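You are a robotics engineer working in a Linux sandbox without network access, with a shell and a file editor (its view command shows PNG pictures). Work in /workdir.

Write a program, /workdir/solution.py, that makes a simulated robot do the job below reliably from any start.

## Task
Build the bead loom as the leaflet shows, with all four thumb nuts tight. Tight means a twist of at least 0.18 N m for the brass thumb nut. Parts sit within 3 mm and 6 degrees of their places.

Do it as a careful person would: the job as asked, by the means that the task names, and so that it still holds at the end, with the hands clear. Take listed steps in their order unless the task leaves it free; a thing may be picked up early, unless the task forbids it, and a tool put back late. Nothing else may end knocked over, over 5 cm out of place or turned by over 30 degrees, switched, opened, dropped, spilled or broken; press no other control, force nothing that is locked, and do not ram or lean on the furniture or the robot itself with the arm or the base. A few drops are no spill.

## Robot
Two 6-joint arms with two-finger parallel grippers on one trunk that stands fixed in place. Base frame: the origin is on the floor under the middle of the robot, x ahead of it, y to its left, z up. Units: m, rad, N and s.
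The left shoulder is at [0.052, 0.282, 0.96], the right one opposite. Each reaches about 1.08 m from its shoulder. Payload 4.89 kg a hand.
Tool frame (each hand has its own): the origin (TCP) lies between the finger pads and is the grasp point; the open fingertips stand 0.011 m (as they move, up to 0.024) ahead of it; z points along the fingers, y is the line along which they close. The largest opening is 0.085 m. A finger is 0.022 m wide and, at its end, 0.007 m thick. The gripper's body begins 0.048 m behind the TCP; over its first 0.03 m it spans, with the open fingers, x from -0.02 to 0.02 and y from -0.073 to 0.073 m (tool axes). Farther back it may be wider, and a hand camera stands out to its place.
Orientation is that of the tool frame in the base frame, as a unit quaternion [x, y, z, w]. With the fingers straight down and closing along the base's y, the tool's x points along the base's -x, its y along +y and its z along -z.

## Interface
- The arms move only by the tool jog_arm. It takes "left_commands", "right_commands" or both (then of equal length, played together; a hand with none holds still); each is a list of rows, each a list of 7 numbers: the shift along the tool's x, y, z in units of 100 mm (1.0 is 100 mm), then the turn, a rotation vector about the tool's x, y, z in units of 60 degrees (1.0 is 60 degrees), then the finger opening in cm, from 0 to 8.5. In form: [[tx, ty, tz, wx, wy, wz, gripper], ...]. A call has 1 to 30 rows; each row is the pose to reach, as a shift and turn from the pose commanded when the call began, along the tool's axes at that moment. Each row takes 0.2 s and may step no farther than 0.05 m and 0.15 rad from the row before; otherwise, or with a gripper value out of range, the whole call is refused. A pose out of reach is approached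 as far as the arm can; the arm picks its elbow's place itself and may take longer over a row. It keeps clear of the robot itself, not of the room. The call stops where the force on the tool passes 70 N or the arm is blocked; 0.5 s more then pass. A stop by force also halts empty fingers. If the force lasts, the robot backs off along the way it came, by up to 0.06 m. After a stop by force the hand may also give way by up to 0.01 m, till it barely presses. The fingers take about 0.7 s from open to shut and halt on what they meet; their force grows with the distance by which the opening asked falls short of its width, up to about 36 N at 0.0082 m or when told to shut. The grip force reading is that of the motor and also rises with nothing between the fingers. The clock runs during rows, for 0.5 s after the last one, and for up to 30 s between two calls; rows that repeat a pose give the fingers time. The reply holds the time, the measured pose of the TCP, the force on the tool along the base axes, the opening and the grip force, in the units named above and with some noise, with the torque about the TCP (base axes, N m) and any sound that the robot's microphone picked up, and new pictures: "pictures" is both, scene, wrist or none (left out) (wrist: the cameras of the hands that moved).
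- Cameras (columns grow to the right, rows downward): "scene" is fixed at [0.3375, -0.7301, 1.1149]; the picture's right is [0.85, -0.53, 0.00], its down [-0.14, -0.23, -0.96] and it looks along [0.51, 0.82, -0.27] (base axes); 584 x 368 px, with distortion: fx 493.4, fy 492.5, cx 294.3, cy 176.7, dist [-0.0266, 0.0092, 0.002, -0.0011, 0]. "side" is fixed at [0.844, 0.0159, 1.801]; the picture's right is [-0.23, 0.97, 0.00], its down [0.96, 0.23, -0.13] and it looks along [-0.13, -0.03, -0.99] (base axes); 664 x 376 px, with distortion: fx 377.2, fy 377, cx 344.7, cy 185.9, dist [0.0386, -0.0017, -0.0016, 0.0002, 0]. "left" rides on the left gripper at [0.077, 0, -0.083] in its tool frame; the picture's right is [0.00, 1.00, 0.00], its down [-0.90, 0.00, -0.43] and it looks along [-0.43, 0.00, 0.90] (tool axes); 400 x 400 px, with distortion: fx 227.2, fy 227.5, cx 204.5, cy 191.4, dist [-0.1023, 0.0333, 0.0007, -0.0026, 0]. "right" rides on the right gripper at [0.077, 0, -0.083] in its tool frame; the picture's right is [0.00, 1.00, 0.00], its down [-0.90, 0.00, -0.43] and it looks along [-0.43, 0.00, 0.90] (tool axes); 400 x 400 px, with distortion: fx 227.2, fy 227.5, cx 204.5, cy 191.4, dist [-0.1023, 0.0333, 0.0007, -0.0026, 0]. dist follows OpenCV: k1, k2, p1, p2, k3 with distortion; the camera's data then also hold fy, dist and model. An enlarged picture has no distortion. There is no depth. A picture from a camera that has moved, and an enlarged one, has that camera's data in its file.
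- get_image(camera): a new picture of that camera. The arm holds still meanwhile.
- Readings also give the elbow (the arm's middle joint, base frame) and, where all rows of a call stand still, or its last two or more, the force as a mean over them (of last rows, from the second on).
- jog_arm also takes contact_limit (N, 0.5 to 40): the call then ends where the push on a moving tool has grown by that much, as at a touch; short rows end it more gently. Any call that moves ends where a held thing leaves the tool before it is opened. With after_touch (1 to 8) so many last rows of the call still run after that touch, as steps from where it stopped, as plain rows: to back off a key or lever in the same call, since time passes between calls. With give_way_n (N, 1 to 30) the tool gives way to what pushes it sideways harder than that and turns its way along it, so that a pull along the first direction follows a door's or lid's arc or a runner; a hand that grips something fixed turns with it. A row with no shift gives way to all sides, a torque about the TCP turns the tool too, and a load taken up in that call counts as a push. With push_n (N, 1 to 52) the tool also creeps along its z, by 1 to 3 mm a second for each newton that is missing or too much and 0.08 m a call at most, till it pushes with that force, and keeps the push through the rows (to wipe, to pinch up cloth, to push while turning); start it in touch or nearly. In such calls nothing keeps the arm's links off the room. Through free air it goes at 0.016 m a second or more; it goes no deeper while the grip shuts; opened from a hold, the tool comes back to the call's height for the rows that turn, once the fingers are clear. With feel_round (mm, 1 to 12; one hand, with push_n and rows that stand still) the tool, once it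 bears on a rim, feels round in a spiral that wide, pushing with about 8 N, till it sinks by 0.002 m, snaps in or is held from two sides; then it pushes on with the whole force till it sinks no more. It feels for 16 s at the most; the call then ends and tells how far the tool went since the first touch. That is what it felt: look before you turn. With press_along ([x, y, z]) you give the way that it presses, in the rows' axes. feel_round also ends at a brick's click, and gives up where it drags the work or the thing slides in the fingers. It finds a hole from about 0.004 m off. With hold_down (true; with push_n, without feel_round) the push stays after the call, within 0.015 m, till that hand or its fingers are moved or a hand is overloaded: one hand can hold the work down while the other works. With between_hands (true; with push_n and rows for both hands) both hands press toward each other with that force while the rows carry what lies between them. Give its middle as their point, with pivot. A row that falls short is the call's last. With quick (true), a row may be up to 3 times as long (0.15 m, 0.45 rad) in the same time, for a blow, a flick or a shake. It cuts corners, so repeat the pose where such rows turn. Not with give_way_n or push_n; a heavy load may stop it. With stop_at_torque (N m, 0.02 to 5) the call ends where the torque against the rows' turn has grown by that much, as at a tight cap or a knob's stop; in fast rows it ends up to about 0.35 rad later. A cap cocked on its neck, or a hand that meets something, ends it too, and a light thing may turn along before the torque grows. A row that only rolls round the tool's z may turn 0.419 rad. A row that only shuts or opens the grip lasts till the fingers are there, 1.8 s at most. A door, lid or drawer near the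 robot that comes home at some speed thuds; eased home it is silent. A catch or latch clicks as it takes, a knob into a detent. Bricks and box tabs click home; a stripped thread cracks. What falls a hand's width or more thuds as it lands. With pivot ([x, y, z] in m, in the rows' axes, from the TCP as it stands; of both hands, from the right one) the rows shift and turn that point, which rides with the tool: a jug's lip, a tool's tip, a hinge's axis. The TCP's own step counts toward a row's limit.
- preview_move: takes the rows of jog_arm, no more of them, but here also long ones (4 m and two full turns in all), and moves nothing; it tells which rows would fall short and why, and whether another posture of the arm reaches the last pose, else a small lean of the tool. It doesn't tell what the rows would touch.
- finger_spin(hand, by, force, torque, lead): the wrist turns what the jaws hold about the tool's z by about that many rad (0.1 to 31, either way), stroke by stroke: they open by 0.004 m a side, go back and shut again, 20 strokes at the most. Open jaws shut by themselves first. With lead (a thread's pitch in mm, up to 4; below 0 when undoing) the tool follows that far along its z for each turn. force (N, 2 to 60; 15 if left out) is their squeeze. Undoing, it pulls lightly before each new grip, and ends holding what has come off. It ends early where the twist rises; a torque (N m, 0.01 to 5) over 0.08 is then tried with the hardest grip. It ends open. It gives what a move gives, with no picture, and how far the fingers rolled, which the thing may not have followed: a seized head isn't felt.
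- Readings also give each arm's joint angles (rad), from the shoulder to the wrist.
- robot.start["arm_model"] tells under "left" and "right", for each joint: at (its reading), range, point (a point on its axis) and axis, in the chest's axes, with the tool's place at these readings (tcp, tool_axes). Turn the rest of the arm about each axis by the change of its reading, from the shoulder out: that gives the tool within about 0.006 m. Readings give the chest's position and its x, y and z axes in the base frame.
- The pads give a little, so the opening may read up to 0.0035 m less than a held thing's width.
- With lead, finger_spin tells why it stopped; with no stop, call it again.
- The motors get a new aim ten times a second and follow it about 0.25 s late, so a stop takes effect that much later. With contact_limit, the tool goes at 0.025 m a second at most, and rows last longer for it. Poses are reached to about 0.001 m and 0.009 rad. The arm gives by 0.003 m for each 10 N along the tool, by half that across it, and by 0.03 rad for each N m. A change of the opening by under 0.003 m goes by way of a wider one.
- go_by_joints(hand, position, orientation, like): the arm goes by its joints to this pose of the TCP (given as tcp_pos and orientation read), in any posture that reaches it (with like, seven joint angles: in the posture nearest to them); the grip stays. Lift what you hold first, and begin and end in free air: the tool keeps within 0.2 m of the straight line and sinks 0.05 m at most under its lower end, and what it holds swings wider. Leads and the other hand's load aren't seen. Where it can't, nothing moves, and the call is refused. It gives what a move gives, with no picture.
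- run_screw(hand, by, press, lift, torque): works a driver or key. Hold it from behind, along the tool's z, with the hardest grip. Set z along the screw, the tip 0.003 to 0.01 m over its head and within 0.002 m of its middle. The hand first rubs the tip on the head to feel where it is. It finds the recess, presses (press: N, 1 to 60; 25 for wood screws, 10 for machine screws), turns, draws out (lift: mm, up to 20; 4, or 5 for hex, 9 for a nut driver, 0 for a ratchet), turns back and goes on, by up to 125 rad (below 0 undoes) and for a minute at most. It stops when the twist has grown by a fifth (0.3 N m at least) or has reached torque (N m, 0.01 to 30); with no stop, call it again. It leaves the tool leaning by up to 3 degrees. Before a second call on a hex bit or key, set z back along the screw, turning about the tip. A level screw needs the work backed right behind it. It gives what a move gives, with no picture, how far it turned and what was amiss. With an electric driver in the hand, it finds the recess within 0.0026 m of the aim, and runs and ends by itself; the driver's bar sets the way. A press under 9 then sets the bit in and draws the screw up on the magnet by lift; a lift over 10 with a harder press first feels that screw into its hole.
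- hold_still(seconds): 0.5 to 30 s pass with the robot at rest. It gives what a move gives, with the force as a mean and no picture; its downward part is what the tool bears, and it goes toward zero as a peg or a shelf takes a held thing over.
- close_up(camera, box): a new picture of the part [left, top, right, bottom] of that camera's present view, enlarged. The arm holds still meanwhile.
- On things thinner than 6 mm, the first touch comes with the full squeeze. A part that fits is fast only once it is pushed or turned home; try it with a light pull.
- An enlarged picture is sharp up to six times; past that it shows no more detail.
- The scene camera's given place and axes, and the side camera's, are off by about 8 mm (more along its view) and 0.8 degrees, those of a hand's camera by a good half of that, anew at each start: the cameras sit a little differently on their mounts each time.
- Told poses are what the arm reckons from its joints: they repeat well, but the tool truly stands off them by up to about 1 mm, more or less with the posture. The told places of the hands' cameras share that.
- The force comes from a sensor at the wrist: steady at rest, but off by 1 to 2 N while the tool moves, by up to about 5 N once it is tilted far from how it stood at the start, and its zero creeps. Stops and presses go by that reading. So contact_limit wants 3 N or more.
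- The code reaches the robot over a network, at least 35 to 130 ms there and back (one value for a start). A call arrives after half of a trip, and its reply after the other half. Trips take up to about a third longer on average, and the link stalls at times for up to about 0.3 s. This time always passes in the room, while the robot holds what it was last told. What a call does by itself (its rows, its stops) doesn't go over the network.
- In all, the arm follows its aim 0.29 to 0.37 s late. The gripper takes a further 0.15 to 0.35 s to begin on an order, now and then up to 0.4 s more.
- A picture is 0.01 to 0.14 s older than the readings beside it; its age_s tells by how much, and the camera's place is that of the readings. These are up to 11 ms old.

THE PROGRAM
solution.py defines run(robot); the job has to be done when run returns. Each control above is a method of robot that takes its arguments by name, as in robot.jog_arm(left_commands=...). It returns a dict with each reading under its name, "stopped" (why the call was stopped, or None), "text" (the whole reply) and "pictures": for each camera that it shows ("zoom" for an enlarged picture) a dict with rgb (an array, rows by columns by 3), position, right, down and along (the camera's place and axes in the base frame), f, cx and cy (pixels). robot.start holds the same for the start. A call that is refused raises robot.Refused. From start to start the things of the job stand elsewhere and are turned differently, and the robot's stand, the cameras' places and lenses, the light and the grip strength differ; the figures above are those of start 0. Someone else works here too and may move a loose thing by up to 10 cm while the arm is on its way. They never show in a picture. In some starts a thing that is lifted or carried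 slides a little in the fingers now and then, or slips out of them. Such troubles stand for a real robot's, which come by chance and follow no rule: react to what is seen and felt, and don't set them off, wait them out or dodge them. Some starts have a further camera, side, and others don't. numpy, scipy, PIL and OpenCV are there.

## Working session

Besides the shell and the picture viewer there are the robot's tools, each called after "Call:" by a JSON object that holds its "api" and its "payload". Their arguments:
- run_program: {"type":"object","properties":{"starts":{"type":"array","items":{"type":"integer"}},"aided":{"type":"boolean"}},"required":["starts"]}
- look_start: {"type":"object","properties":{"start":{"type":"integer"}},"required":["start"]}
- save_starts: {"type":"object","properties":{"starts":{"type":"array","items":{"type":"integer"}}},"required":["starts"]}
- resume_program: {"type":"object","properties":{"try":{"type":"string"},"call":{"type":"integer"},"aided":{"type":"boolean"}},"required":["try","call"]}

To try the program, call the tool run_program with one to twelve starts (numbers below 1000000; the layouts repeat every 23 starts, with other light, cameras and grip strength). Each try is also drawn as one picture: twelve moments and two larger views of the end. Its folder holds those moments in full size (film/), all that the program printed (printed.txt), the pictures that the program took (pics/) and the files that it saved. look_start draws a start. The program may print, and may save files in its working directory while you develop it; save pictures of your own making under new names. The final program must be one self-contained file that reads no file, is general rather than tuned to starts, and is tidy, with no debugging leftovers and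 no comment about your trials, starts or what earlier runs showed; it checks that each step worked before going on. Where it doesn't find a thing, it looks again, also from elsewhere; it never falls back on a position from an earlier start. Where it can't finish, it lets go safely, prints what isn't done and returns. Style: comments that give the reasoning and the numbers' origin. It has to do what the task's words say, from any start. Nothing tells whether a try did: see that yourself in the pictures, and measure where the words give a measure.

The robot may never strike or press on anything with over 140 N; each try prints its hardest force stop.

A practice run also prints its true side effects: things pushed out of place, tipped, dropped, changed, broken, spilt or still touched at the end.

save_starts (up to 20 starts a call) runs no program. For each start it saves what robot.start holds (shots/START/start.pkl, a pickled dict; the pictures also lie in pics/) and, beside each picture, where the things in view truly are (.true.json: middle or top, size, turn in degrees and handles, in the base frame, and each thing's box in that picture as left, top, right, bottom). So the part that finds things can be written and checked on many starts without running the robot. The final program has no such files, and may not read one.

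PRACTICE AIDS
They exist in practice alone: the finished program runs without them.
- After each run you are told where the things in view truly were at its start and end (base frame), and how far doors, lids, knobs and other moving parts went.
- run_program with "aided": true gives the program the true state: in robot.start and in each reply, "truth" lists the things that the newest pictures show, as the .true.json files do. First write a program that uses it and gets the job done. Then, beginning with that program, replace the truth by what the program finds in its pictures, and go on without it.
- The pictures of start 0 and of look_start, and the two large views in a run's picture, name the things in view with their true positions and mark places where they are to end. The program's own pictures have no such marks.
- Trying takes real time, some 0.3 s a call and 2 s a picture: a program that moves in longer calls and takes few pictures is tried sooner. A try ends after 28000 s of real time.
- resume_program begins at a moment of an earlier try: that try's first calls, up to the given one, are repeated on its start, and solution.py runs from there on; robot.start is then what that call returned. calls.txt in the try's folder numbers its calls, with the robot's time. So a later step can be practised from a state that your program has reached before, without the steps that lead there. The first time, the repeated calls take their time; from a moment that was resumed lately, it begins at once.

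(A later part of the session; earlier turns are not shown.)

View /workdir/dev/sides.png

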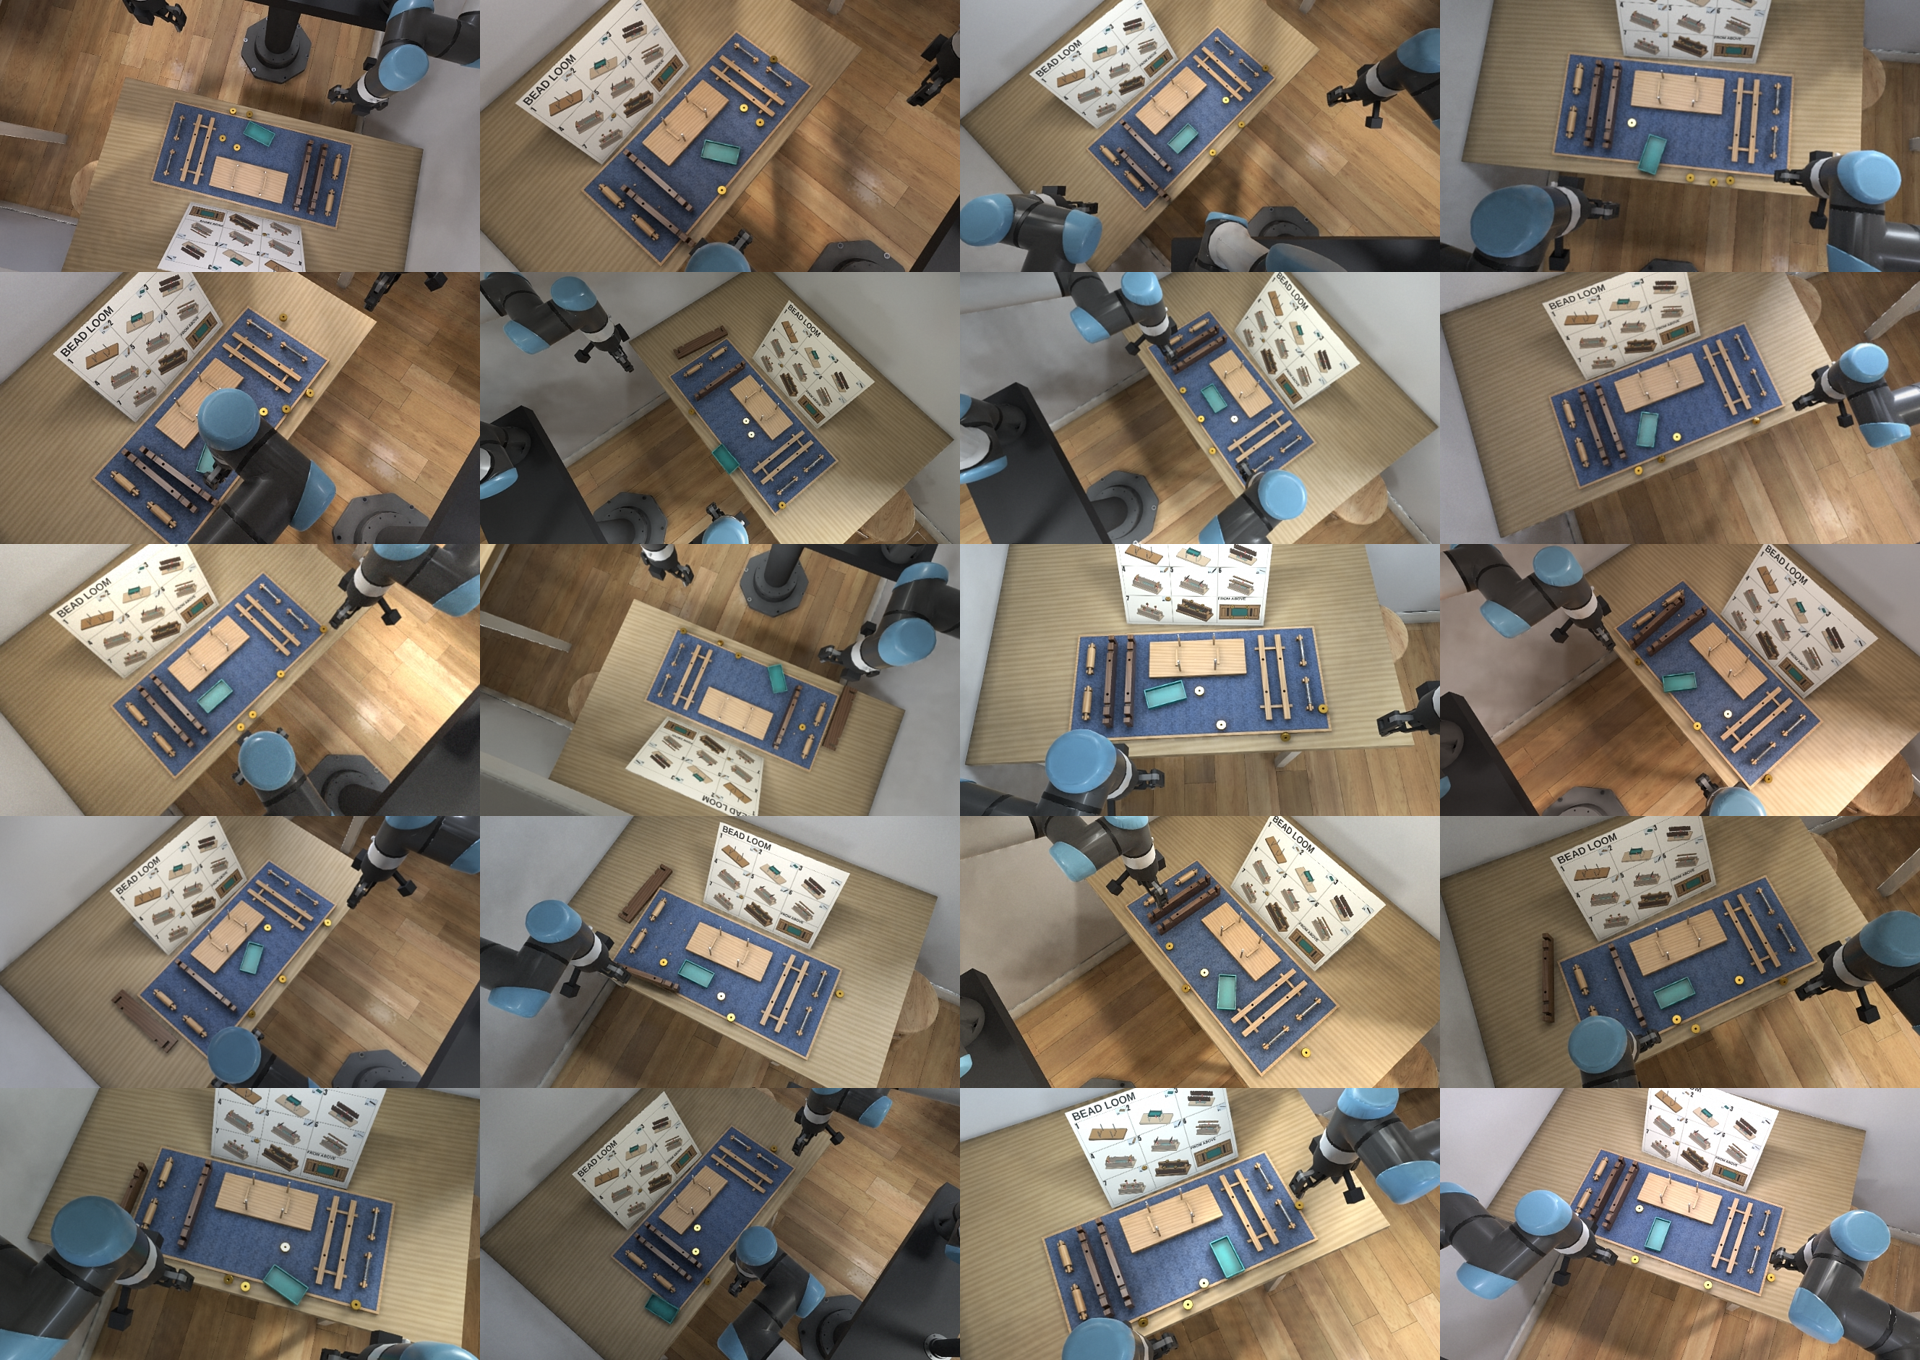

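View /workdir/dev/scenes.png

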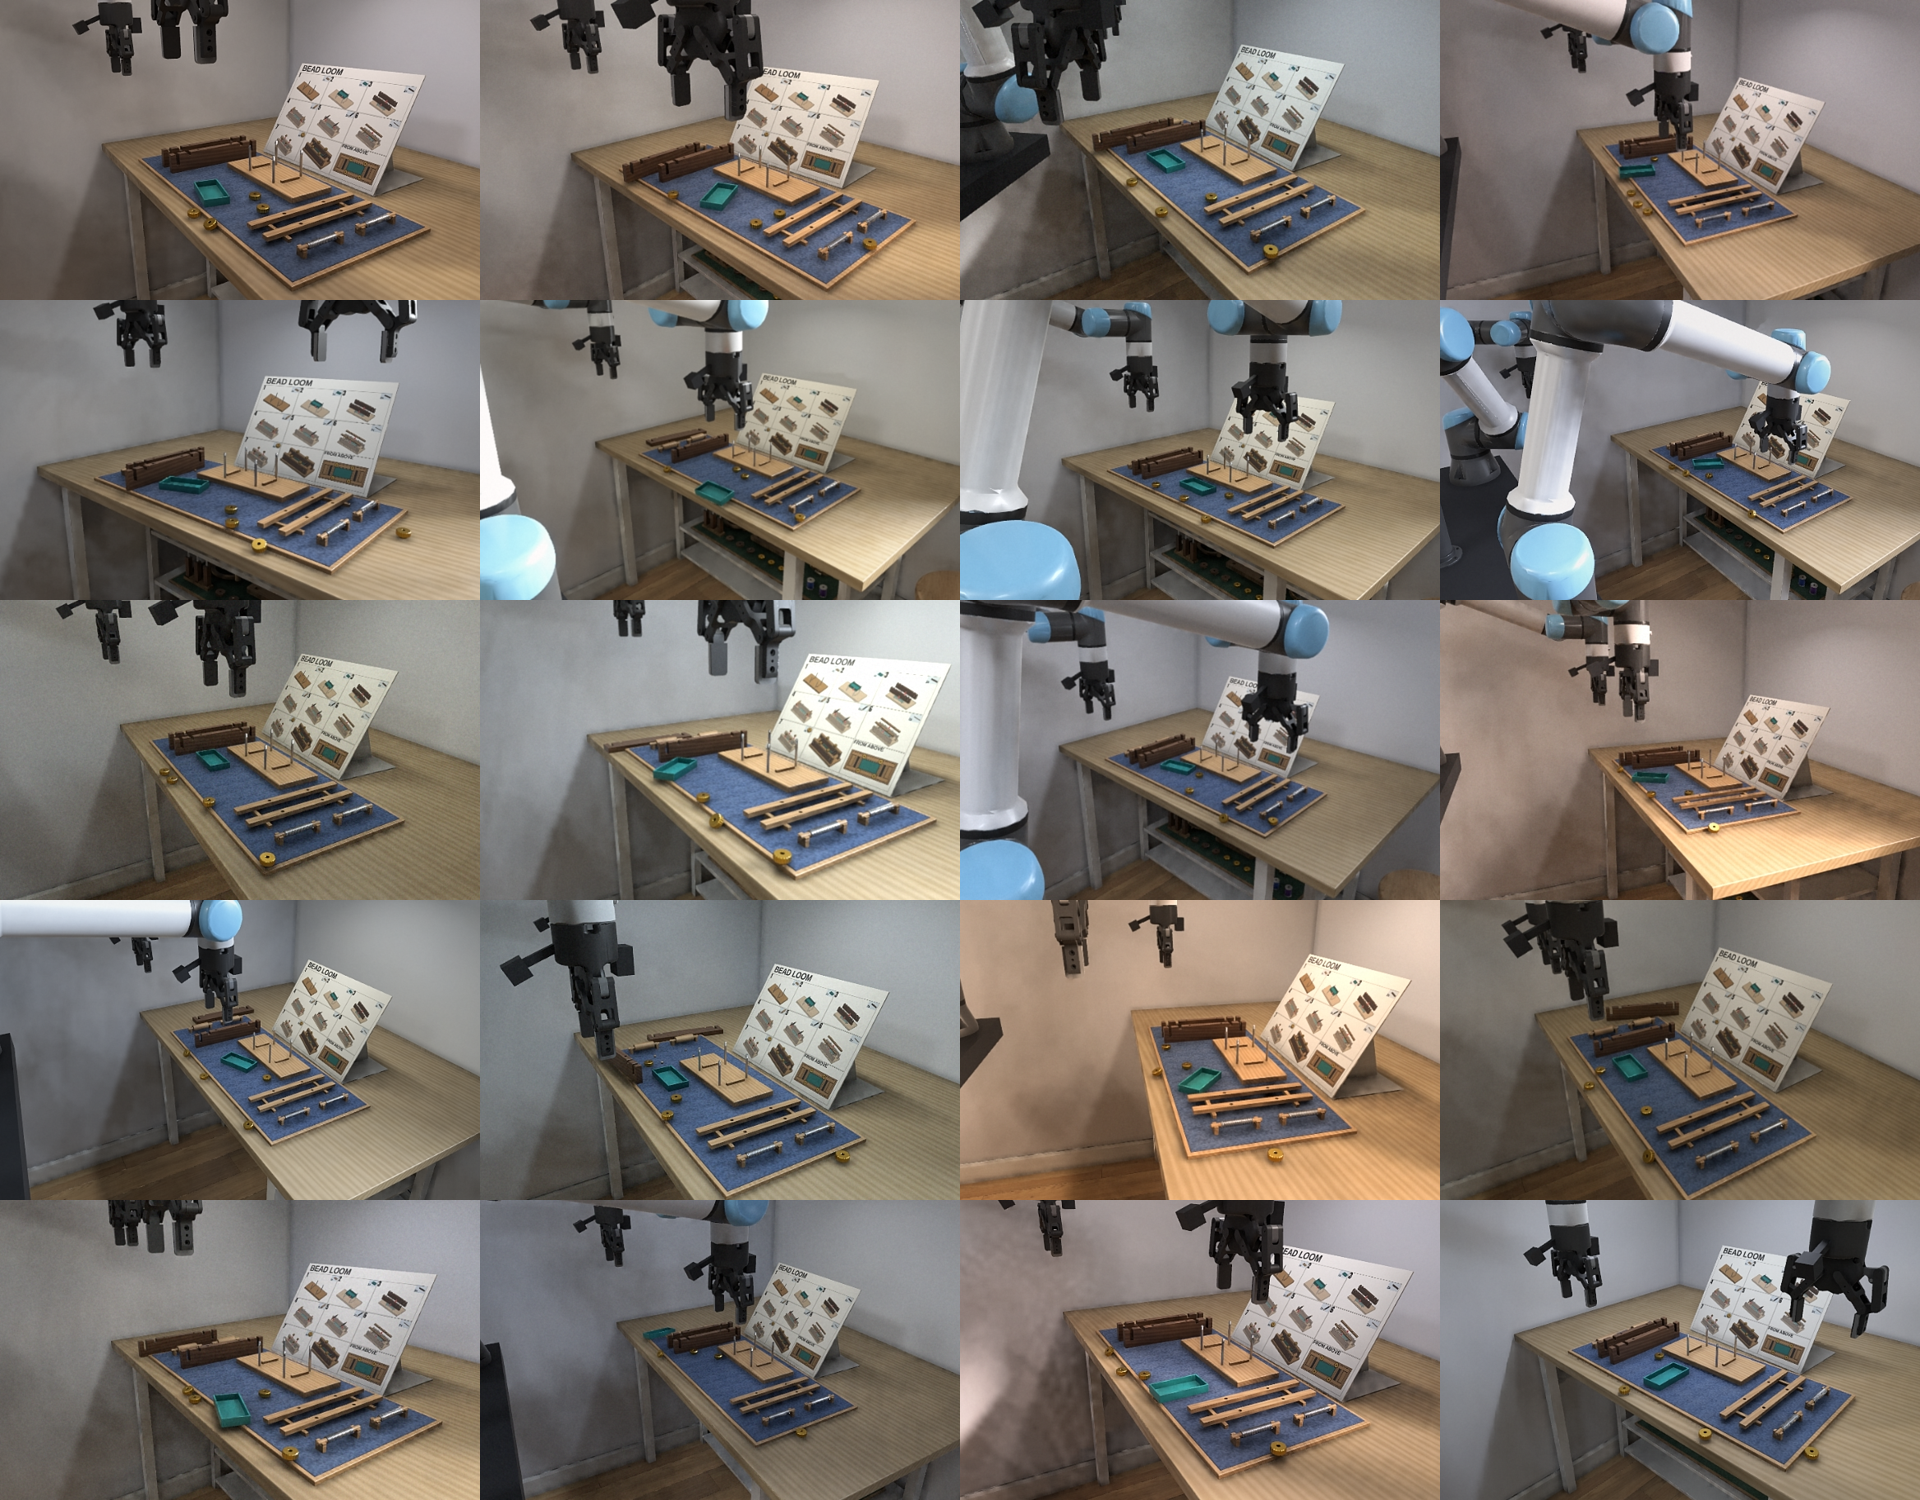

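```bash
cd /workdir; cat > dev/layouts2.py <<'EOF'
import json,glob,pickle,numpy as np,sys
for s in range(20):
    T={}
    for f in glob.glob(f'shots/{s}/pics/*.true.json'):
        for t in json.load(open(f))['things']:
            T[(t['name'],tuple(t['centre']))]=t
    T=[T[k] for k in sorted(T)]
    rails=[t for t in T if 'rail' in t['name']]
    a=np.radians(rails[0]['yaw']); R=np.array([[np.cos(a),-np.sin(a)],[np.sin(a),np.cos(a)]])
    o=np.mean([t['centre'][:2] for t in rails],0)+R@[0,0.215]
    out=f'{s:2d} o={o.round(3)} a={rails[0]["yaw"]:.0f} '
    for t in T:
        if any(k in t['name'] for k in('board',)): continue
        p=R.T@(np.array(t['centre'][:2])-o)*1000
        if any(k in t['name'] for k in('rail','coil','roller')):
            if (abs(p[0])<2 or abs(p[0]+60)<2 or abs(p[0]-75)<2) : continue
        out+=f"| {t['name'].split()[-1]} {p[0]:.0f},{p[1]:.0f},{t['centre'][2]*1000:.0f} y{t['yaw']-rails[0]['yaw']:.0f}"+(f" T{t['tilt']}" if t['tilt'] else '')+' '
    print(out,len(T))
EOF
python3 dev/layouts2.py; python3 - <<'EOF'
import pickle
for s in range(0,20,3):
    st=pickle.load(open(f'/workdir/shots/{s}/start.pkl','rb'))
    print(s,st['left_orientation'],st['right_orientation'])
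    for c,p in st['pictures'].items():
        print('  ',c,p['rgb'].shape,p['f'],p.get('dist'),p['position'])
EOF
python3 -c "import cv2,scipy,numpy;print(cv2.__version__,scipy.__version__,numpy.__version__)"; pip list 2>/dev/null
```

```text
 0 o=[0.81  0.025] a=0 | base 65,0,792 y-90 | nut -180,-58,747 y70 | nut -175,-123,749 y-35 T22 | nut -62,-135,757 y47 | nut -41,-73,757 y-61 | side 0,190,775 y0 | side 0,245,775 y0 | dish -112,-3,759 y77  15
 1 o=[0.858 0.031] a=0 | base 64,0,792 y-90 | nut -159,91,757 y2 | nut -112,-145,757 y-69 | nut -43,-150,757 y51 | nut -8,-346,757 y-63 | side -70,262,775 y-177 | side -1,190,775 y0 | dish -82,7,759 y28  14
 2 o=[0.625 0.52 ] a=45 | base 66,-0,792 y-90 | nut -190,34,747 y-17 | nut -195,-121,747 y-4 | nut -86,-147,757 y-194 | nut -107,-352,757 y33 | side -70,267,775 y0 | side -0,190,775 y0 | dish -74,75,759 y-90  14
 3 o=[0.81  0.025] a=0 | base 65,0,792 y-90 | nut -197,-135,747 y49 | nut -191,-64,747 y55 | nut -187,-184,747 y-83 | nut -44,129,757 y133 | side 0,190,775 y0 | side 0,245,775 y0 | dish -133,56,759 y168  15
 4 o=[0.81  0.125] a=0 | base 65,0,792 y-90 | nut -176,-226,749 y87 T23 | nut -151,-138,757 y-22 | nut -103,-90,757 y-124 | nut 43,-394,747 y-142 | side -33,204,775 y-177 | side 0,245,775 y0 | dish -64,104,759 y-69  15
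 5 o=[ 0.86  -0.025] a=0 | base 65,-0,792 y-90 | nut -175,160,749 y-81 T22 | nut -121,-346,757 y146 | nut -42,-71,757 y141 | nut -23,-14,757 y-26 | side 0,190,775 y0 | side 53,411,748 y173 T90 | dish -182,-84,755 y-88 T13  14
 6 o=[0.81  0.075] a=0 | base 65,0,792 y-90 | nut -182,-158,747 y-165 | nut -148,-33,757 y22 | nut -142,105,757 y-20 | nut -42,-107,757 y97 | side 0,190,775 y0 | side 0,245,775 y0 | dish -59,7,759 y87  15
 7 o=[0.86  0.025] a=0 | base 65,0,792 y-90 | nut -180,165,747 y92 | nut -173,-248,752 y-98 T63 | nut -172,85,752 y64 T56 | nut -127,13,757 y-80 | side 0,190,775 y0 | side 0,245,775 y0 | dish -69,92,759 y151  14
 8 o=[0.81  0.075] a=0 | base 65,0,792 y-90 | nut -191,97,747 y-27 | nut -189,40,747 y-111 | nut -158,-122,757 y-71 | nut -149,-344,757 y72 | side 0,190,775 y0 | side 0,245,775 y0 | dish -59,88,759 y88  15
 9 o=[0.86  0.075] a=0 | base 65,0,792 y-90 | nut -174,-168,751 y-98 T47 | nut -159,-325,757 y-162 | nut -153,-79,757 y-115 | nut 14,264,757 y111 | side -79,391,748 y-180 T90 | side 0,190,775 y0 | dish -126,102,759 y35  15
10 o=[ 0.86  -0.025] a=0 | base 65,-0,792 y-90 | nut -174,-231,750 y158 T47 | nut -138,-59,757 y-114 | nut -104,-341,757 y-97 | nut -37,-3,757 y-177 | side 0,190,775 y0 | side 0,245,775 y0 | dish -44,93,759 y-76  15
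11 o=[0.86  0.075] a=0 | base 65,0,792 y-90 | nut -173,197,751 y-155 T51 | nut -163,-109,757 y81 | nut -100,-370,749 y-76 T23 | nut -61,-143,757 y12 | side -32,262,775 y6 | side 0,190,775 y0 | dish -113,43,759 y147  15
12 o=[0.86  0.025] a=0 | base 65,0,792 y-90 | nut -182,3,747 y-176 | nut -178,-272,749 y83 T16 | nut -174,162,751 y-117 T47 | nut -24,-113,757 y-27 | side 0,190,775 y0 | side 85,400,748 y179 T90 | dish -54,13,759 y-67  14
13 o=[0.86  0.125] a=0 | base 46,13,792 y92 | nut -153,-93,757 y159 | nut -106,-34,757 y-126 | nut -89,192,757 y96 | nut 78,-378,747 y164 | side -162,228,775 y96 | side 120,390,748 y174 T90 | dish -75,75,759 y-90  15
14 o=[0.81  0.125] a=0 | base 65,0,792 y-90 | nut -175,-17,749 y60 T23 | nut -132,129,757 y-179 | nut -99,-16,757 y-62 | nut -18,-392,747 y107 | side 0,190,775 y0 | side 0,245,775 y0 | dish -84,-109,759 y-132  15
15 o=[ 0.81  -0.025] a=0 | base 65,-0,792 y-90 | nut -193,61,747 y121 | nut -173,-236,751 y84 T52 | nut -148,100,757 y-173 | nut -119,-115,757 y-14 | side 0,190,775 y0 | side 121,393,765 y-17 | dish -75,75,759 y-90  15
16 o=[ 0.81  -0.025] a=0 | base 65,-0,792 y-90 | nut -185,-4,747 y21 | nut -178,45,749 y67 T16 | nut -157,-295,757 y53 | nut -54,-82,757 y-3 | side -53,380,765 y179 | side 0,190,775 y0 | dish -154,-106,759 y69  14
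17 o=[0.81  0.075] a=0 | base 65,0,792 y-90 | nut -173,210,751 y156 T54 | nut -74,154,757 y17 | nut -43,-375,747 y-22 | nut -20,81,757 y-2 | side 0,190,775 y0 | side 0,245,775 y0 | dish -111,380,755 y-172 T11  14
18 o=[0.81  0.025] a=0 | base 65,0,792 y-90 | nut -182,52,747 y-143 | nut -174,176,751 y-82 T47 | nut -149,-9,757 y-102 | nut -52,-357,757 y104 | side 0,190,775 y0 | side 0,245,775 y0 | dish -107,-97,759 y1  15
19 o=[ 0.81  -0.025] a=0 | base 65,-0,792 y-90 | nut -190,62,747 y-108 | nut -187,-191,747 y-45 | nut -95,-375,747 y140 | nut -21,117,757 y-73 | side 0,190,775 y0 | side 0,245,775 y0 | dish -85,22,759 y-178  15
0 [0.0, 1.0, 0.0, 0.0] [-0.001, 1.0, 0.0, -0.001]
   scene (368, 584, 3) 493.4 [-0.0266  0.0092  0.002  -0.0011  0.    ] [ 0.3375 -0.7301  1.1149]
   right (400, 400, 3) 227.2 [-0.1023  0.0333  0.0007 -0.0026  0.    ] [ 0.4363 -0.3085  1.1746]
   left (400, 400, 3) 227.2 [-0.1023  0.0333  0.0007 -0.0026  0.    ] [0.5095 0.253  1.1057]
   side (376, 664, 3) 377.2 [ 0.0386 -0.0017 -0.0016  0.0002  0.    ] [0.844  0.0159 1.801 ]
3 [0.0, 1.0, -0.001, 0.001] [0.0, 1.0, 0.001, 0.001]
   scene (368, 584, 3) 493.4 [-0.0266  0.0092  0.002  -0.0011  0.    ] [ 0.3047 -1.0303  1.277 ]
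   right (400, 400, 3) 227.2 [-0.1023  0.0333  0.0007 -0.0026  0.    ] [ 0.5565 -0.2887  1.0757]
   left (400, 400, 3) 227.2 [-0.1023  0.0333  0.0007 -0.0026  0.    ] [0.4599 0.1632 1.1706]
   side (376, 664, 3) 459.1 [ 0.0386 -0.0017 -0.0016  0.0002  0.    ] [ 0.5899 -0.0284  1.7613]
6 [0.001, 1.0, 0.001, 0.001] [0.002, 1.0, 0.0, -0.001]
   scene (368, 584, 3) 493.4 [-0.0266  0.0092  0.002  -0.0011  0.    ] [-0.035  -0.7739  1.2077]
   right (400, 400, 3) 227.2 [-0.1023  0.0333  0.0007 -0.0026  0.    ] [ 0.5703 -0.2438  1.0876]
   left (400, 400, 3) 227.2 [-0.1023  0.0333  0.0007 -0.0026  0.    ] [0.5884 0.2408 1.0811]
   side (376, 664, 3) 350.4 [ 0.0386 -0.0017 -0.0016  0.0002  0.    ] [ 0.5696 -0.1505  1.7176]
9 [0.0, 1.0, 0.0, 0.0] [0.0, 1.0, 0.0, 0.0]
   scene (368, 584, 3) 493.4 [-0.0266  0.0092  0.002  -0.0011  0.    ] [ 0.3629 -0.6477  1.0775]
   right (400, 400, 3) 227.2 [-0.1023  0.0333  0.0007 -0.0026  0.    ] [ 0.5338 -0.2747  1.1146]
   left (400, 400, 3) 227.2 [-0.1023  0.0333  0.0007 -0.0026  0.    ] [0.6016 0.2795 1.1534]
   side (376, 664, 3) 356.9 [ 0.0386 -0.0017 -0.0016  0.0002  0.    ] [0.8935 0.0404 1.7997]
12 [0.001, 1.0, 0.0, 0.0] [0.0, 1.0, 0.0, 0.0]
   scene (368, 584, 3) 493.4 [-0.0266  0.0092  0.002  -0.0011  0.    ] [ 0.2724 -0.9609  1.4287]
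   right (400, 400, 3) 227.2 [-0.1023  0.0333  0.0007 -0.0026  0.    ] [ 0.5529 -0.1991  1.1535]
   left (400, 400, 3) 227.2 [-0.1023  0.0333  0.0007 -0.0026  0.    ] [0.5316 0.3234 1.1217]
   side (376, 664, 3) 433.0 [ 0.0386 -0.0017 -0.0016  0.0002  0.    ] [0.5699 0.3313 1.7865]
15 [0.001, 1.0, 0.0, 0.001] [0.0, 1.0, 0.0, 0.0]
   scene (368, 584, 3) 453.8 [-0.0266  0.0092  0.002  -0.0011  0.    ] [ 0.4082 -0.7441  1.2851]
   right (400, 400, 3) 227.2 [-0.1023  0.0333  0.0007 -0.0026  0.    ] [ 0.4829 -0.2181  1.1624]
   left (400, 400, 3) 227.2 [-0.1023  0.0333  0.0007 -0.0026  0.    ] [0.5304 0.2016 1.1075]
   side (376, 664, 3) 508.4 [ 0.0386 -0.0017 -0.0016  0.0002  0.    ] [0.5173 0.1078 1.8206]
18 [0.0, 1.0, 0.0, 0.0] [0.001, 1.0, 0.0, 0.0]
   scene (368, 584, 3) 493.4 [-0.0266  0.0092  0.002  -0.0011  0.    ] [ 0.3826 -0.7526  1.1587]
   right (400, 400, 3) 227.2 [-0.1023  0.0333  0.0007 -0.0026  0.    ] [ 0.6259 -0.2774  1.1021]
   left (400, 400, 3) 227.2 [-0.1023  0.0333  0.0007 -0.0026  0.    ] [0.4479 0.1984 1.1033]
   side (376, 664, 3) 508.4 [ 0.0386 -0.0017 -0.0016  0.0002  0.    ] [0.4505 0.0958 1.7378]
4.12.0 1.16.1 2.3.5
```

```bash
cd /workdir; cat > dev/lib0.py <<'EOF'
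import numpy as np, pickle, time
from scipy.spatial.transform import Rotation as Rot
DOWN=np.diag([-1.,1.,-1.])
def Rz(a): return Rot.from_euler('z',a).as_matrix()
def Ry(a): return Rot.from_euler('y',a).as_matrix()
def Rx(a): return Rot.from_euler('x',a).as_matrix()
class Bot:
    def __init__(s,robot):
        s.r=robot; s.last=dict(robot.start); s.grip={h:8.5 for h in('left','right')}
        s.shots=[]
    def upd(s,r):
        s.last.update({k:v for k,v in r.items()}); return r
    def pose(s,h):
        return np.array(s.last[h+'_tcp_pos']),Rot.from_quat(s.last[h+'_orientation']).as_matrix()
    def move(s,h,p,R=None,g=None,step=0.04,astep=0.14,hold=0,**kw):
        if g is not None: s.grip[h]=g
        while True:
            p0,R0=s.pose(h)
            R1=R0 if R is None else R
            d=R0.T@(np.array(p)-p0); w=Rot.from_matrix(R0.T@R1).as_rotvec()
            n=max(1,int(np.ceil(max(np.linalg.norm(d)/step,np.linalg.norm(w)/astep))))
            m=min(n,30-hold)
            rows=[[*(d*k/n*10),*(w*k/n/(np.pi/3)),s.grip[h]] for k in range(1,m+1)]
            rows+=rows[-1:]*hold
            r=s.upd(s.r.jog_arm(**{h+'_commands':[[float(x) for x in row] for row in rows]},**kw))
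            if m==n or r['stopped']:
                if r['stopped']: print('STOPPED',r['stopped'])
                return r
    def shot(s,cam,box=None,tag=''):
        r=s.r.get_image(camera=cam) if box is None else s.r.close_up(camera=cam,box=box)
        s.upd(r)
        p=r['pictures'][cam if box is None else 'zoom']
        s.shots.append(dict(tag=tag,cam=cam,pic=p,truth=r.get('truth'),read={k:v for k,v in s.last.items() if k not in('pictures','truth','arm_model')}))
        return p
    def save(s): pickle.dump(s.shots,open('shots.pkl','wb'))
EOF
cat dev/lib0.py > solution.py; cat >> solution.py <<'EOF'
def run(robot):
    b=Bot(robot)
    t0=time.time()
    r=b.move('left',[0.80,0.025,1.0],DOWN@Ry(0.0)); print(r['text'])
    r=b.move('left',[0.86,0.025,0.98],Ry(-0.6)@DOWN); print(r['text'])
    print(time.time()-t0)
    b.shot('left')
    print(b.last['text'])
    print(time.time()-t0)
    b.shot('left',[60,20,340,300])
    print(b.last['text'])
    r=b.move('left',[0.86,0.025,1.06],Ry(-0.6)@DOWN); print(r['text'])
    b.shot('left')
    print(time.time()-t0)
    b.save()
EOF
```

```text
(no output)
```

Call:
{"api": "run_program", "payload": {"starts": [0], "aided": true}}

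```text
start 0: the program ran to its end; ended at 6 s after 6 calls; force stops 0; side effects: none; picture: runs/003_start0/film.png
truly, at the start (base frame, m): bead loom base middle [0.875, 0.025, 0.792], turned -90.0 degrees; teal bead dish middle [0.698, 0.022, 0.759], turned 77.0 degrees; notched loom side middle [0.81, 0.215, 0.775], turned 0.0 degrees; loom cap rail middle [0.81, -0.165, 0.762], turned 0.0 degrees; warp roller middle [0.885, 0.334, 0.766], turned -90.0 degrees; coil bar middle [0.885, -0.281, 0.766], turned -90.0 degrees; notched loom side middle [0.81, 0.27, 0.775], turned 0.0 degrees; loom cap rail middle [0.81, -0.215, 0.762], turned 0.0 degrees; warp roller middle [0.75, 0.334, 0.766], turned -90.0 degrees; coil bar middle [0.75, -0.281, 0.766], turned -90.0 degrees; brass thumb nut middle [0.769, -0.048, 0.757], turned -61.0 degrees; brass thumb nut middle [0.635, -0.098, 0.749], turned -35.0 degrees; brass thumb nut middle [0.748, -0.11, 0.757], turned 47.0 degrees; brass thumb nut middle [0.63, -0.033, 0.747], turned 70.0 degrees; blue bead board middle [0.81, 0.025, 0.753], turned -90.0 degrees
truly, at the end (base frame, m): bead loom base middle [0.875, 0.025, 0.792], turned -90.0 degrees; teal bead dish middle [0.698, 0.022, 0.759], turned 77.0 degrees; notched loom side middle [0.81, 0.215, 0.775], turned 0.0 degrees; loom cap rail middle [0.81, -0.165, 0.762], turned 0.0 degrees; warp roller middle [0.885, 0.334, 0.766], turned -90.0 degrees; coil bar middle [0.885, -0.281, 0.766], turned -90.0 degrees; notched loom side middle [0.81, 0.27, 0.775], turned 0.0 degrees; loom cap rail middle [0.81, -0.215, 0.762], turned 0.0 degrees; warp roller middle [0.75, 0.334, 0.766], turned -90.0 degrees; coil bar middle [0.75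, -0.281, 0.766], turned -90.0 degrees; brass thumb nut middle [0.769, -0.048, 0.757], turned -61.0 degrees; brass thumb nut middle [0.635, -0.098, 0.749], turned -35.0 degrees; brass thumb nut middle [0.748, -0.11, 0.757], turned 47.0 degrees; brass thumb nut middle [0.63, -0.033, 0.747], turned 70.0 degrees; blue bead board middle [0.81, 0.025, 0.753], turned -90.0 degrees; bead loom leaflet middle [1.098, 0.046, 0.873], turned -88.0 degrees
7994, 0.0249, 0.9999]
left_orientation: [0.0, 1.0, 0.001, -0.001]
left_contact_force: [0.1, -0.1, -0.4]
left_torque: [0.0, 0.02, 0.0]
left_grip_width: 0.085
left_grip_force: 0.1
left_joint angles: [0.33, 0.916, 0.0, 0.595, 1.51, 1.573, 0.33]
left_elbow: [0.3771, 0.3039, 1.219]
right_tcp_pos: [0.5115, -0.3081, 1.0913]
right_orientation: [-0.001, 1.0, 0.0, 0.0]
right_contact_force: [0.1, 0.3, 0.6]
right_torque: [-0.02, 0.01, 0.02]
right_grip_width: 0.085
right_grip_force: 0.2
right_joint angles: [-0.049, -0.101, 0.0, 1.799, 1.696, 1.571, -0.051]
right_elbow: [0.0169, -0.4109, 1.3829]
left joints allow a turn about the tool's z of: [3.316, -2.618]
chest position: [-0.0001, -0.0, 0.9603]
chest axes: [[1.0, -0.0001, 0.0001], [0.0001, 1.0, 0.0001], [-0.0001, -0.0001, 1.0]]
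t: 4.0
left_tcp_pos: [0.8607, 0.0244, 0.9803]
left_orientation: [0.001, 0.955, -0.003, 0.296]
left_contact_force: [2.0, -1.0, 0.4]
left_torque: [0.1, 0.29, 0.03]
left_grip_width: 0.085
left_grip_force: 0.2
left_joint angles: [0.361, 0.805, 0.0, 1.101, 2.477, 1.768, 0.302]
left_elbow: [0.344, 0.3049, 1.2548]
right_tcp_pos: [0.5117, -0.3081, 1.0912]
right_orientation: [-0.001, 1.0, 0.0, -0.001]
right_contact_force: [0.0, 0.1, 1.1]
right_torque: [0.01, 0.0, 0.02]
right_grip_width: 0.085
right_grip_force: 0.0
right_joint angles: [-0.049, -0.101, 0.0, 1.799, 1.696, 1.571, -0.051]
right_elbow: [0.0169, -0.4109, 1.3829]
left joints allow a turn about the tool's z of: [3.316, -2.618]
chest position: [-0.0, 0.0001, 0.9603]
chest axes: [[1.0, 0.0001, 0.0], [-0.0001, 1.0, 0.0001], [0.0, -0.0001, 1.0]]
3.4982423782348633
taken
4.719528675079346
1.32 times; it has an f, cx and cy of its own
t: 5.4
left_tcp_pos: [0.8604, 0.0256, 1.0598]
left_orientation: [-0.003, 0.956, 0.002, 0.293]
left_contact_force: [2.3, -0.8, 0.0]
left_torque: [0.08, 0.29, 0.01]
left_grip_width: 0.085
left_grip_force: 0.0
left_joint angles: [0.363, 0.752, 0.0, 0.983, 2.297, 1.775, 0.309]
left_elbow: [0.3291, 0.3108, 1.2701]
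right_tcp_pos: [0.5118, -0.3081, 1.0912]
right_orientation: [-0.001, 1.0, 0.0, -0.001]
right_contact_force: [0.2, 0.3, 0.5]
right_torque: [0.0, 0.05, 0.02]
right_grip_width: 0.085
right_grip_force: 0.0
right_joint angles: [-0.049, -0.101, 0.0, 1.799, 1.696, 1.571, -0.051]
right_elbow: [0.0169, -0.4109, 1.3829]
left joints allow a turn about the tool's z of: [3.316, -2.618]
chest position: [0.0001, 0.0001, 0.9603]
chest axes: [[1.0, 0.0001, -0.0001], [-0.0001, 1.0, 0.0001], [0.0001, -0.0001, 1.0]]
7.853507041931152
```

```bash
cd /workdir; ls runs/003_start0 runs/003_start0/pics; python3 - <<'EOF'
from PIL import Image
import glob
fs=sorted(glob.glob('/workdir/runs/003_start0/pics/00[1-9]*.png'))
W=Image.new('RGB',(1500,500))
for i,f in enumerate(fs): W.paste(Image.open(f).rotate(180).resize((500,500)),(500*i,0))
W.save('/workdir/dev/v.png')
EOF
```

```text
runs/003_start0:
calls.txt
film
film.png
pics
printed.txt
shots.pkl
solution.py

runs/003_start0/pics:
000_left.json
000_left.png
000_right.json
000_right.png
000_scene.json
000_scene.png
000_side.json
000_side.png
003_left.json
003_left.png
004_zoom.json
004_zoom.png
007_left.json
007_left.png
```

View /workdir/dev/v.png

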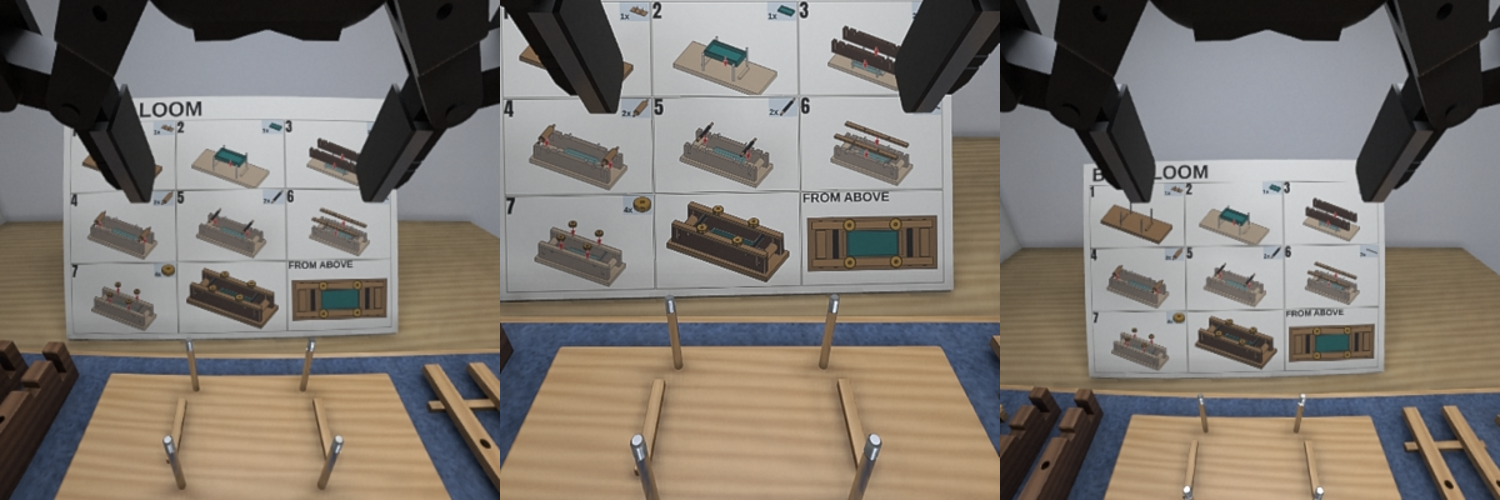

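```bash
cd /workdir; cat dev/lib0.py > solution.py; cat >> solution.py <<'EOF'
def camdown(b,h,xy,z,yaw=0.,tilt=0.):
    # camera looks at xy on the z plane from height; tilt=0 is straight down
    R=Rz(yaw)@Ry(0.4446-tilt)@DOWN
    return R
def aim(b,h,target,dist,yaw=0.,tilt=0.):
    R=Rz(yaw)@Ry(0.4446-tilt)@DOWN
    along=R@np.array([-0.43,0,0.903])
    cam=np.array(target)-dist*along
    p=cam-R@np.array([0.077,0,-0.083])
    return b.move(h,p,R)
def run(robot):
    b=Bot(robot)
    r=b.move('left',[0.80,0.025,1.0],DOWN@Ry(0.0))
    r=b.move('left',[0.86,0.025,0.98],Ry(-0.6)@DOWN)
    for y0 in (128,186):
        for x0 in (78,166,254):
            b.shot('left',[x0,y0-14,x0+92,y0+78],'leaf')
    r=b.move('left',[0.86,0.025,1.06],Ry(-0.6)@DOWN)
    for x0 in (90,170,250):
        b.shot('left',[x0,190,x0+80,270],'leaf')
    b.move('left',[0.75,0.025,1.0],DOWN)
    aim(b,'left',[0.875,0.025,0.76],0.27,0,0.2); b.shot('left',tag='base'); b.shot('left',[125,100,285,260],'base')
    aim(b,'left',[0.81,0.27,0.78],0.25,0,0.2); b.shot('left',tag='side'); 
    aim(b,'left',[0.75,0.30,0.78],0.2,0,0.2); b.shot('left',tag='side'); b.shot('left',[125,100,285,260],'side')
    aim(b,'left',[0.81,0.215,0.78],0.25,np.pi/2,0.9); b.shot('left',tag='sideS'); b.shot('left',[70,130,190,250],'sideS');b.shot('left',[220,130,340,250],'sideS')
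    b.move('left',[0.6,0.3,1.0],DOWN)
    aim(b,'right',[0.81,-0.21,0.76],0.25,0,0.2); b.shot('right',tag='rail')
    aim(b,'right',[0.75,-0.25,0.76],0.18,0,0.2); b.shot('right',tag='rail');b.shot('right',[115,100,295,280],'rail')
    aim(b,'right',[0.635,-0.08,0.75],0.18,0,0.3); b.shot('right',tag='nut');b.shot('right',[135,120,275,260],'nut')
    b.save()
EOF
```

```text
(no output)
```

Call:
{"api": "run_program", "payload": {"starts": [0], "aided": true}}

```text
start 0: the program ran to its end; ended at 27 s after 34 calls; force stops 0; side effects: none; picture: runs/004_start0/film.png
truly, at the start (base frame, m): bead loom base middle [0.875, 0.025, 0.792], turned -90.0 degrees; teal bead dish middle [0.698, 0.022, 0.759], turned 77.0 degrees; notched loom side middle [0.81, 0.215, 0.775], turned 0.0 degrees; loom cap rail middle [0.81, -0.165, 0.762], turned 0.0 degrees; warp roller middle [0.885, 0.334, 0.766], turned -90.0 degrees; coil bar middle [0.885, -0.281, 0.766], turned -90.0 degrees; notched loom side middle [0.81, 0.27, 0.775], turned 0.0 degrees; loom cap rail middle [0.81, -0.215, 0.762], turned 0.0 degrees; warp roller middle [0.75, 0.334, 0.766], turned -90.0 degrees; coil bar middle [0.75, -0.281, 0.766], turned -90.0 degrees; brass thumb nut middle [0.769, -0.048, 0.757], turned -61.0 degrees; brass thumb nut middle [0.635, -0.098, 0.749], turned -35.0 degrees; brass thumb nut middle [0.748, -0.11, 0.757], turned 47.0 degrees; brass thumb nut middle [0.63, -0.033, 0.747], turned 70.0 degrees; blue bead board middle [0.81, 0.025, 0.753], turned -90.0 degrees
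truly, at the end (base frame, m): bead loom base middle [0.875, 0.025, 0.792], turned -90.0 degrees; teal bead dish middle [0.698, 0.022, 0.759], turned 77.0 degrees; notched loom side middle [0.81, 0.215, 0.775], turned 0.0 degrees; loom cap rail middle [0.81, -0.165, 0.762], turned 0.0 degrees; warp roller middle [0.885, 0.334, 0.766], turned -90.0 degrees; coil bar middle [0.885, -0.281, 0.766], turned -90.0 degrees; notched loom side middle [0.81, 0.27, 0.775], turned 0.0 degrees; loom cap rail middle [0.81, -0.215, 0.762], turned 0.0 degrees; warp roller middle [0.75, 0.334, 0.766], turned -90.0 degrees; coil bar middle [0.75, -0.281, 0.766], turned -90.0 degrees; brass thumb nut middle [0.769, -0.048, 0.757], turned -61.0 degrees; brass thumb nut middle [0.635, -0.098, 0.749], turned -35.0 degrees; brass thumb nut middle [0.748, -0.11, 0.757], turned 47.0 degrees; brass thumb nut middle [0.63, -0.033, 0.747], turned 70.0 degrees; blue bead board middle [0.81, 0.025, 0.753], turned -90.0 degrees
```

```bash
cd /workdir; cat > dev/mosaic.py <<'EOF'
import sys,glob
from PIL import Image, ImageDraw
def mosaic(fs,out,cols=3,size=500,rot=0):
    rows=(len(fs)+cols-1)//cols
    W=Image.new('RGB',(cols*size,rows*size))
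    for i,f in enumerate(fs):
        im=Image.open(f).convert('RGB') if isinstance(f,str) else Image.fromarray(f)
        if rot: im=im.rotate(rot)
        k=size/max(im.size); im=im.resize((int(im.size[0]*k),int(im.size[1]*k)),Image.LANCZOS)
        if isinstance(f,str): ImageDraw.Draw(im).text((3,3),f.split('/')[-1],fill=(255,255,0))
        W.paste(im,((i%cols)*size,(i//cols)*size))
    W.save(out)
if __name__=='__main__':
    mosaic(sys.argv[4:],'/workdir/dev/v.png',int(sys.argv[1]),int(sys.argv[2]),int(sys.argv[3]))
EOF
ls runs/004_start0/pics/*.png; python3 dev/mosaic.py 3 560 180 $(ls runs/004_start0/pics/*zoom.png | head -9 | tac)
```

```text
runs/004_start0/pics/000_left.png
runs/004_start0/pics/000_right.png
runs/004_start0/pics/000_scene.png
runs/004_start0/pics/000_side.png
runs/004_start0/pics/003_zoom.png
runs/004_start0/pics/004_zoom.png
runs/004_start0/pics/005_zoom.png
runs/004_start0/pics/006_zoom.png
runs/004_start0/pics/007_zoom.png
runs/004_start0/pics/008_zoom.png
runs/004_start0/pics/011_zoom.png
runs/004_start0/pics/012_zoom.png
runs/004_start0/pics/013_zoom.png
runs/004_start0/pics/016_left.png
runs/004_start0/pics/017_zoom.png
runs/004_start0/pics/020_left.png
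runs/004_start0/pics/022_left.png
runs/004_start0/pics/023_zoom.png
runs/004_start0/pics/026_left.png
runs/004_start0/pics/027_zoom.png
runs/004_start0/pics/028_zoom.png
runs/004_start0/pics/032_right.png
runs/004_start0/pics/034_right.png
runs/004_start0/pics/035_zoom.png
runs/004_start0/pics/037_right.png
runs/004_start0/pics/038_zoom.png
```

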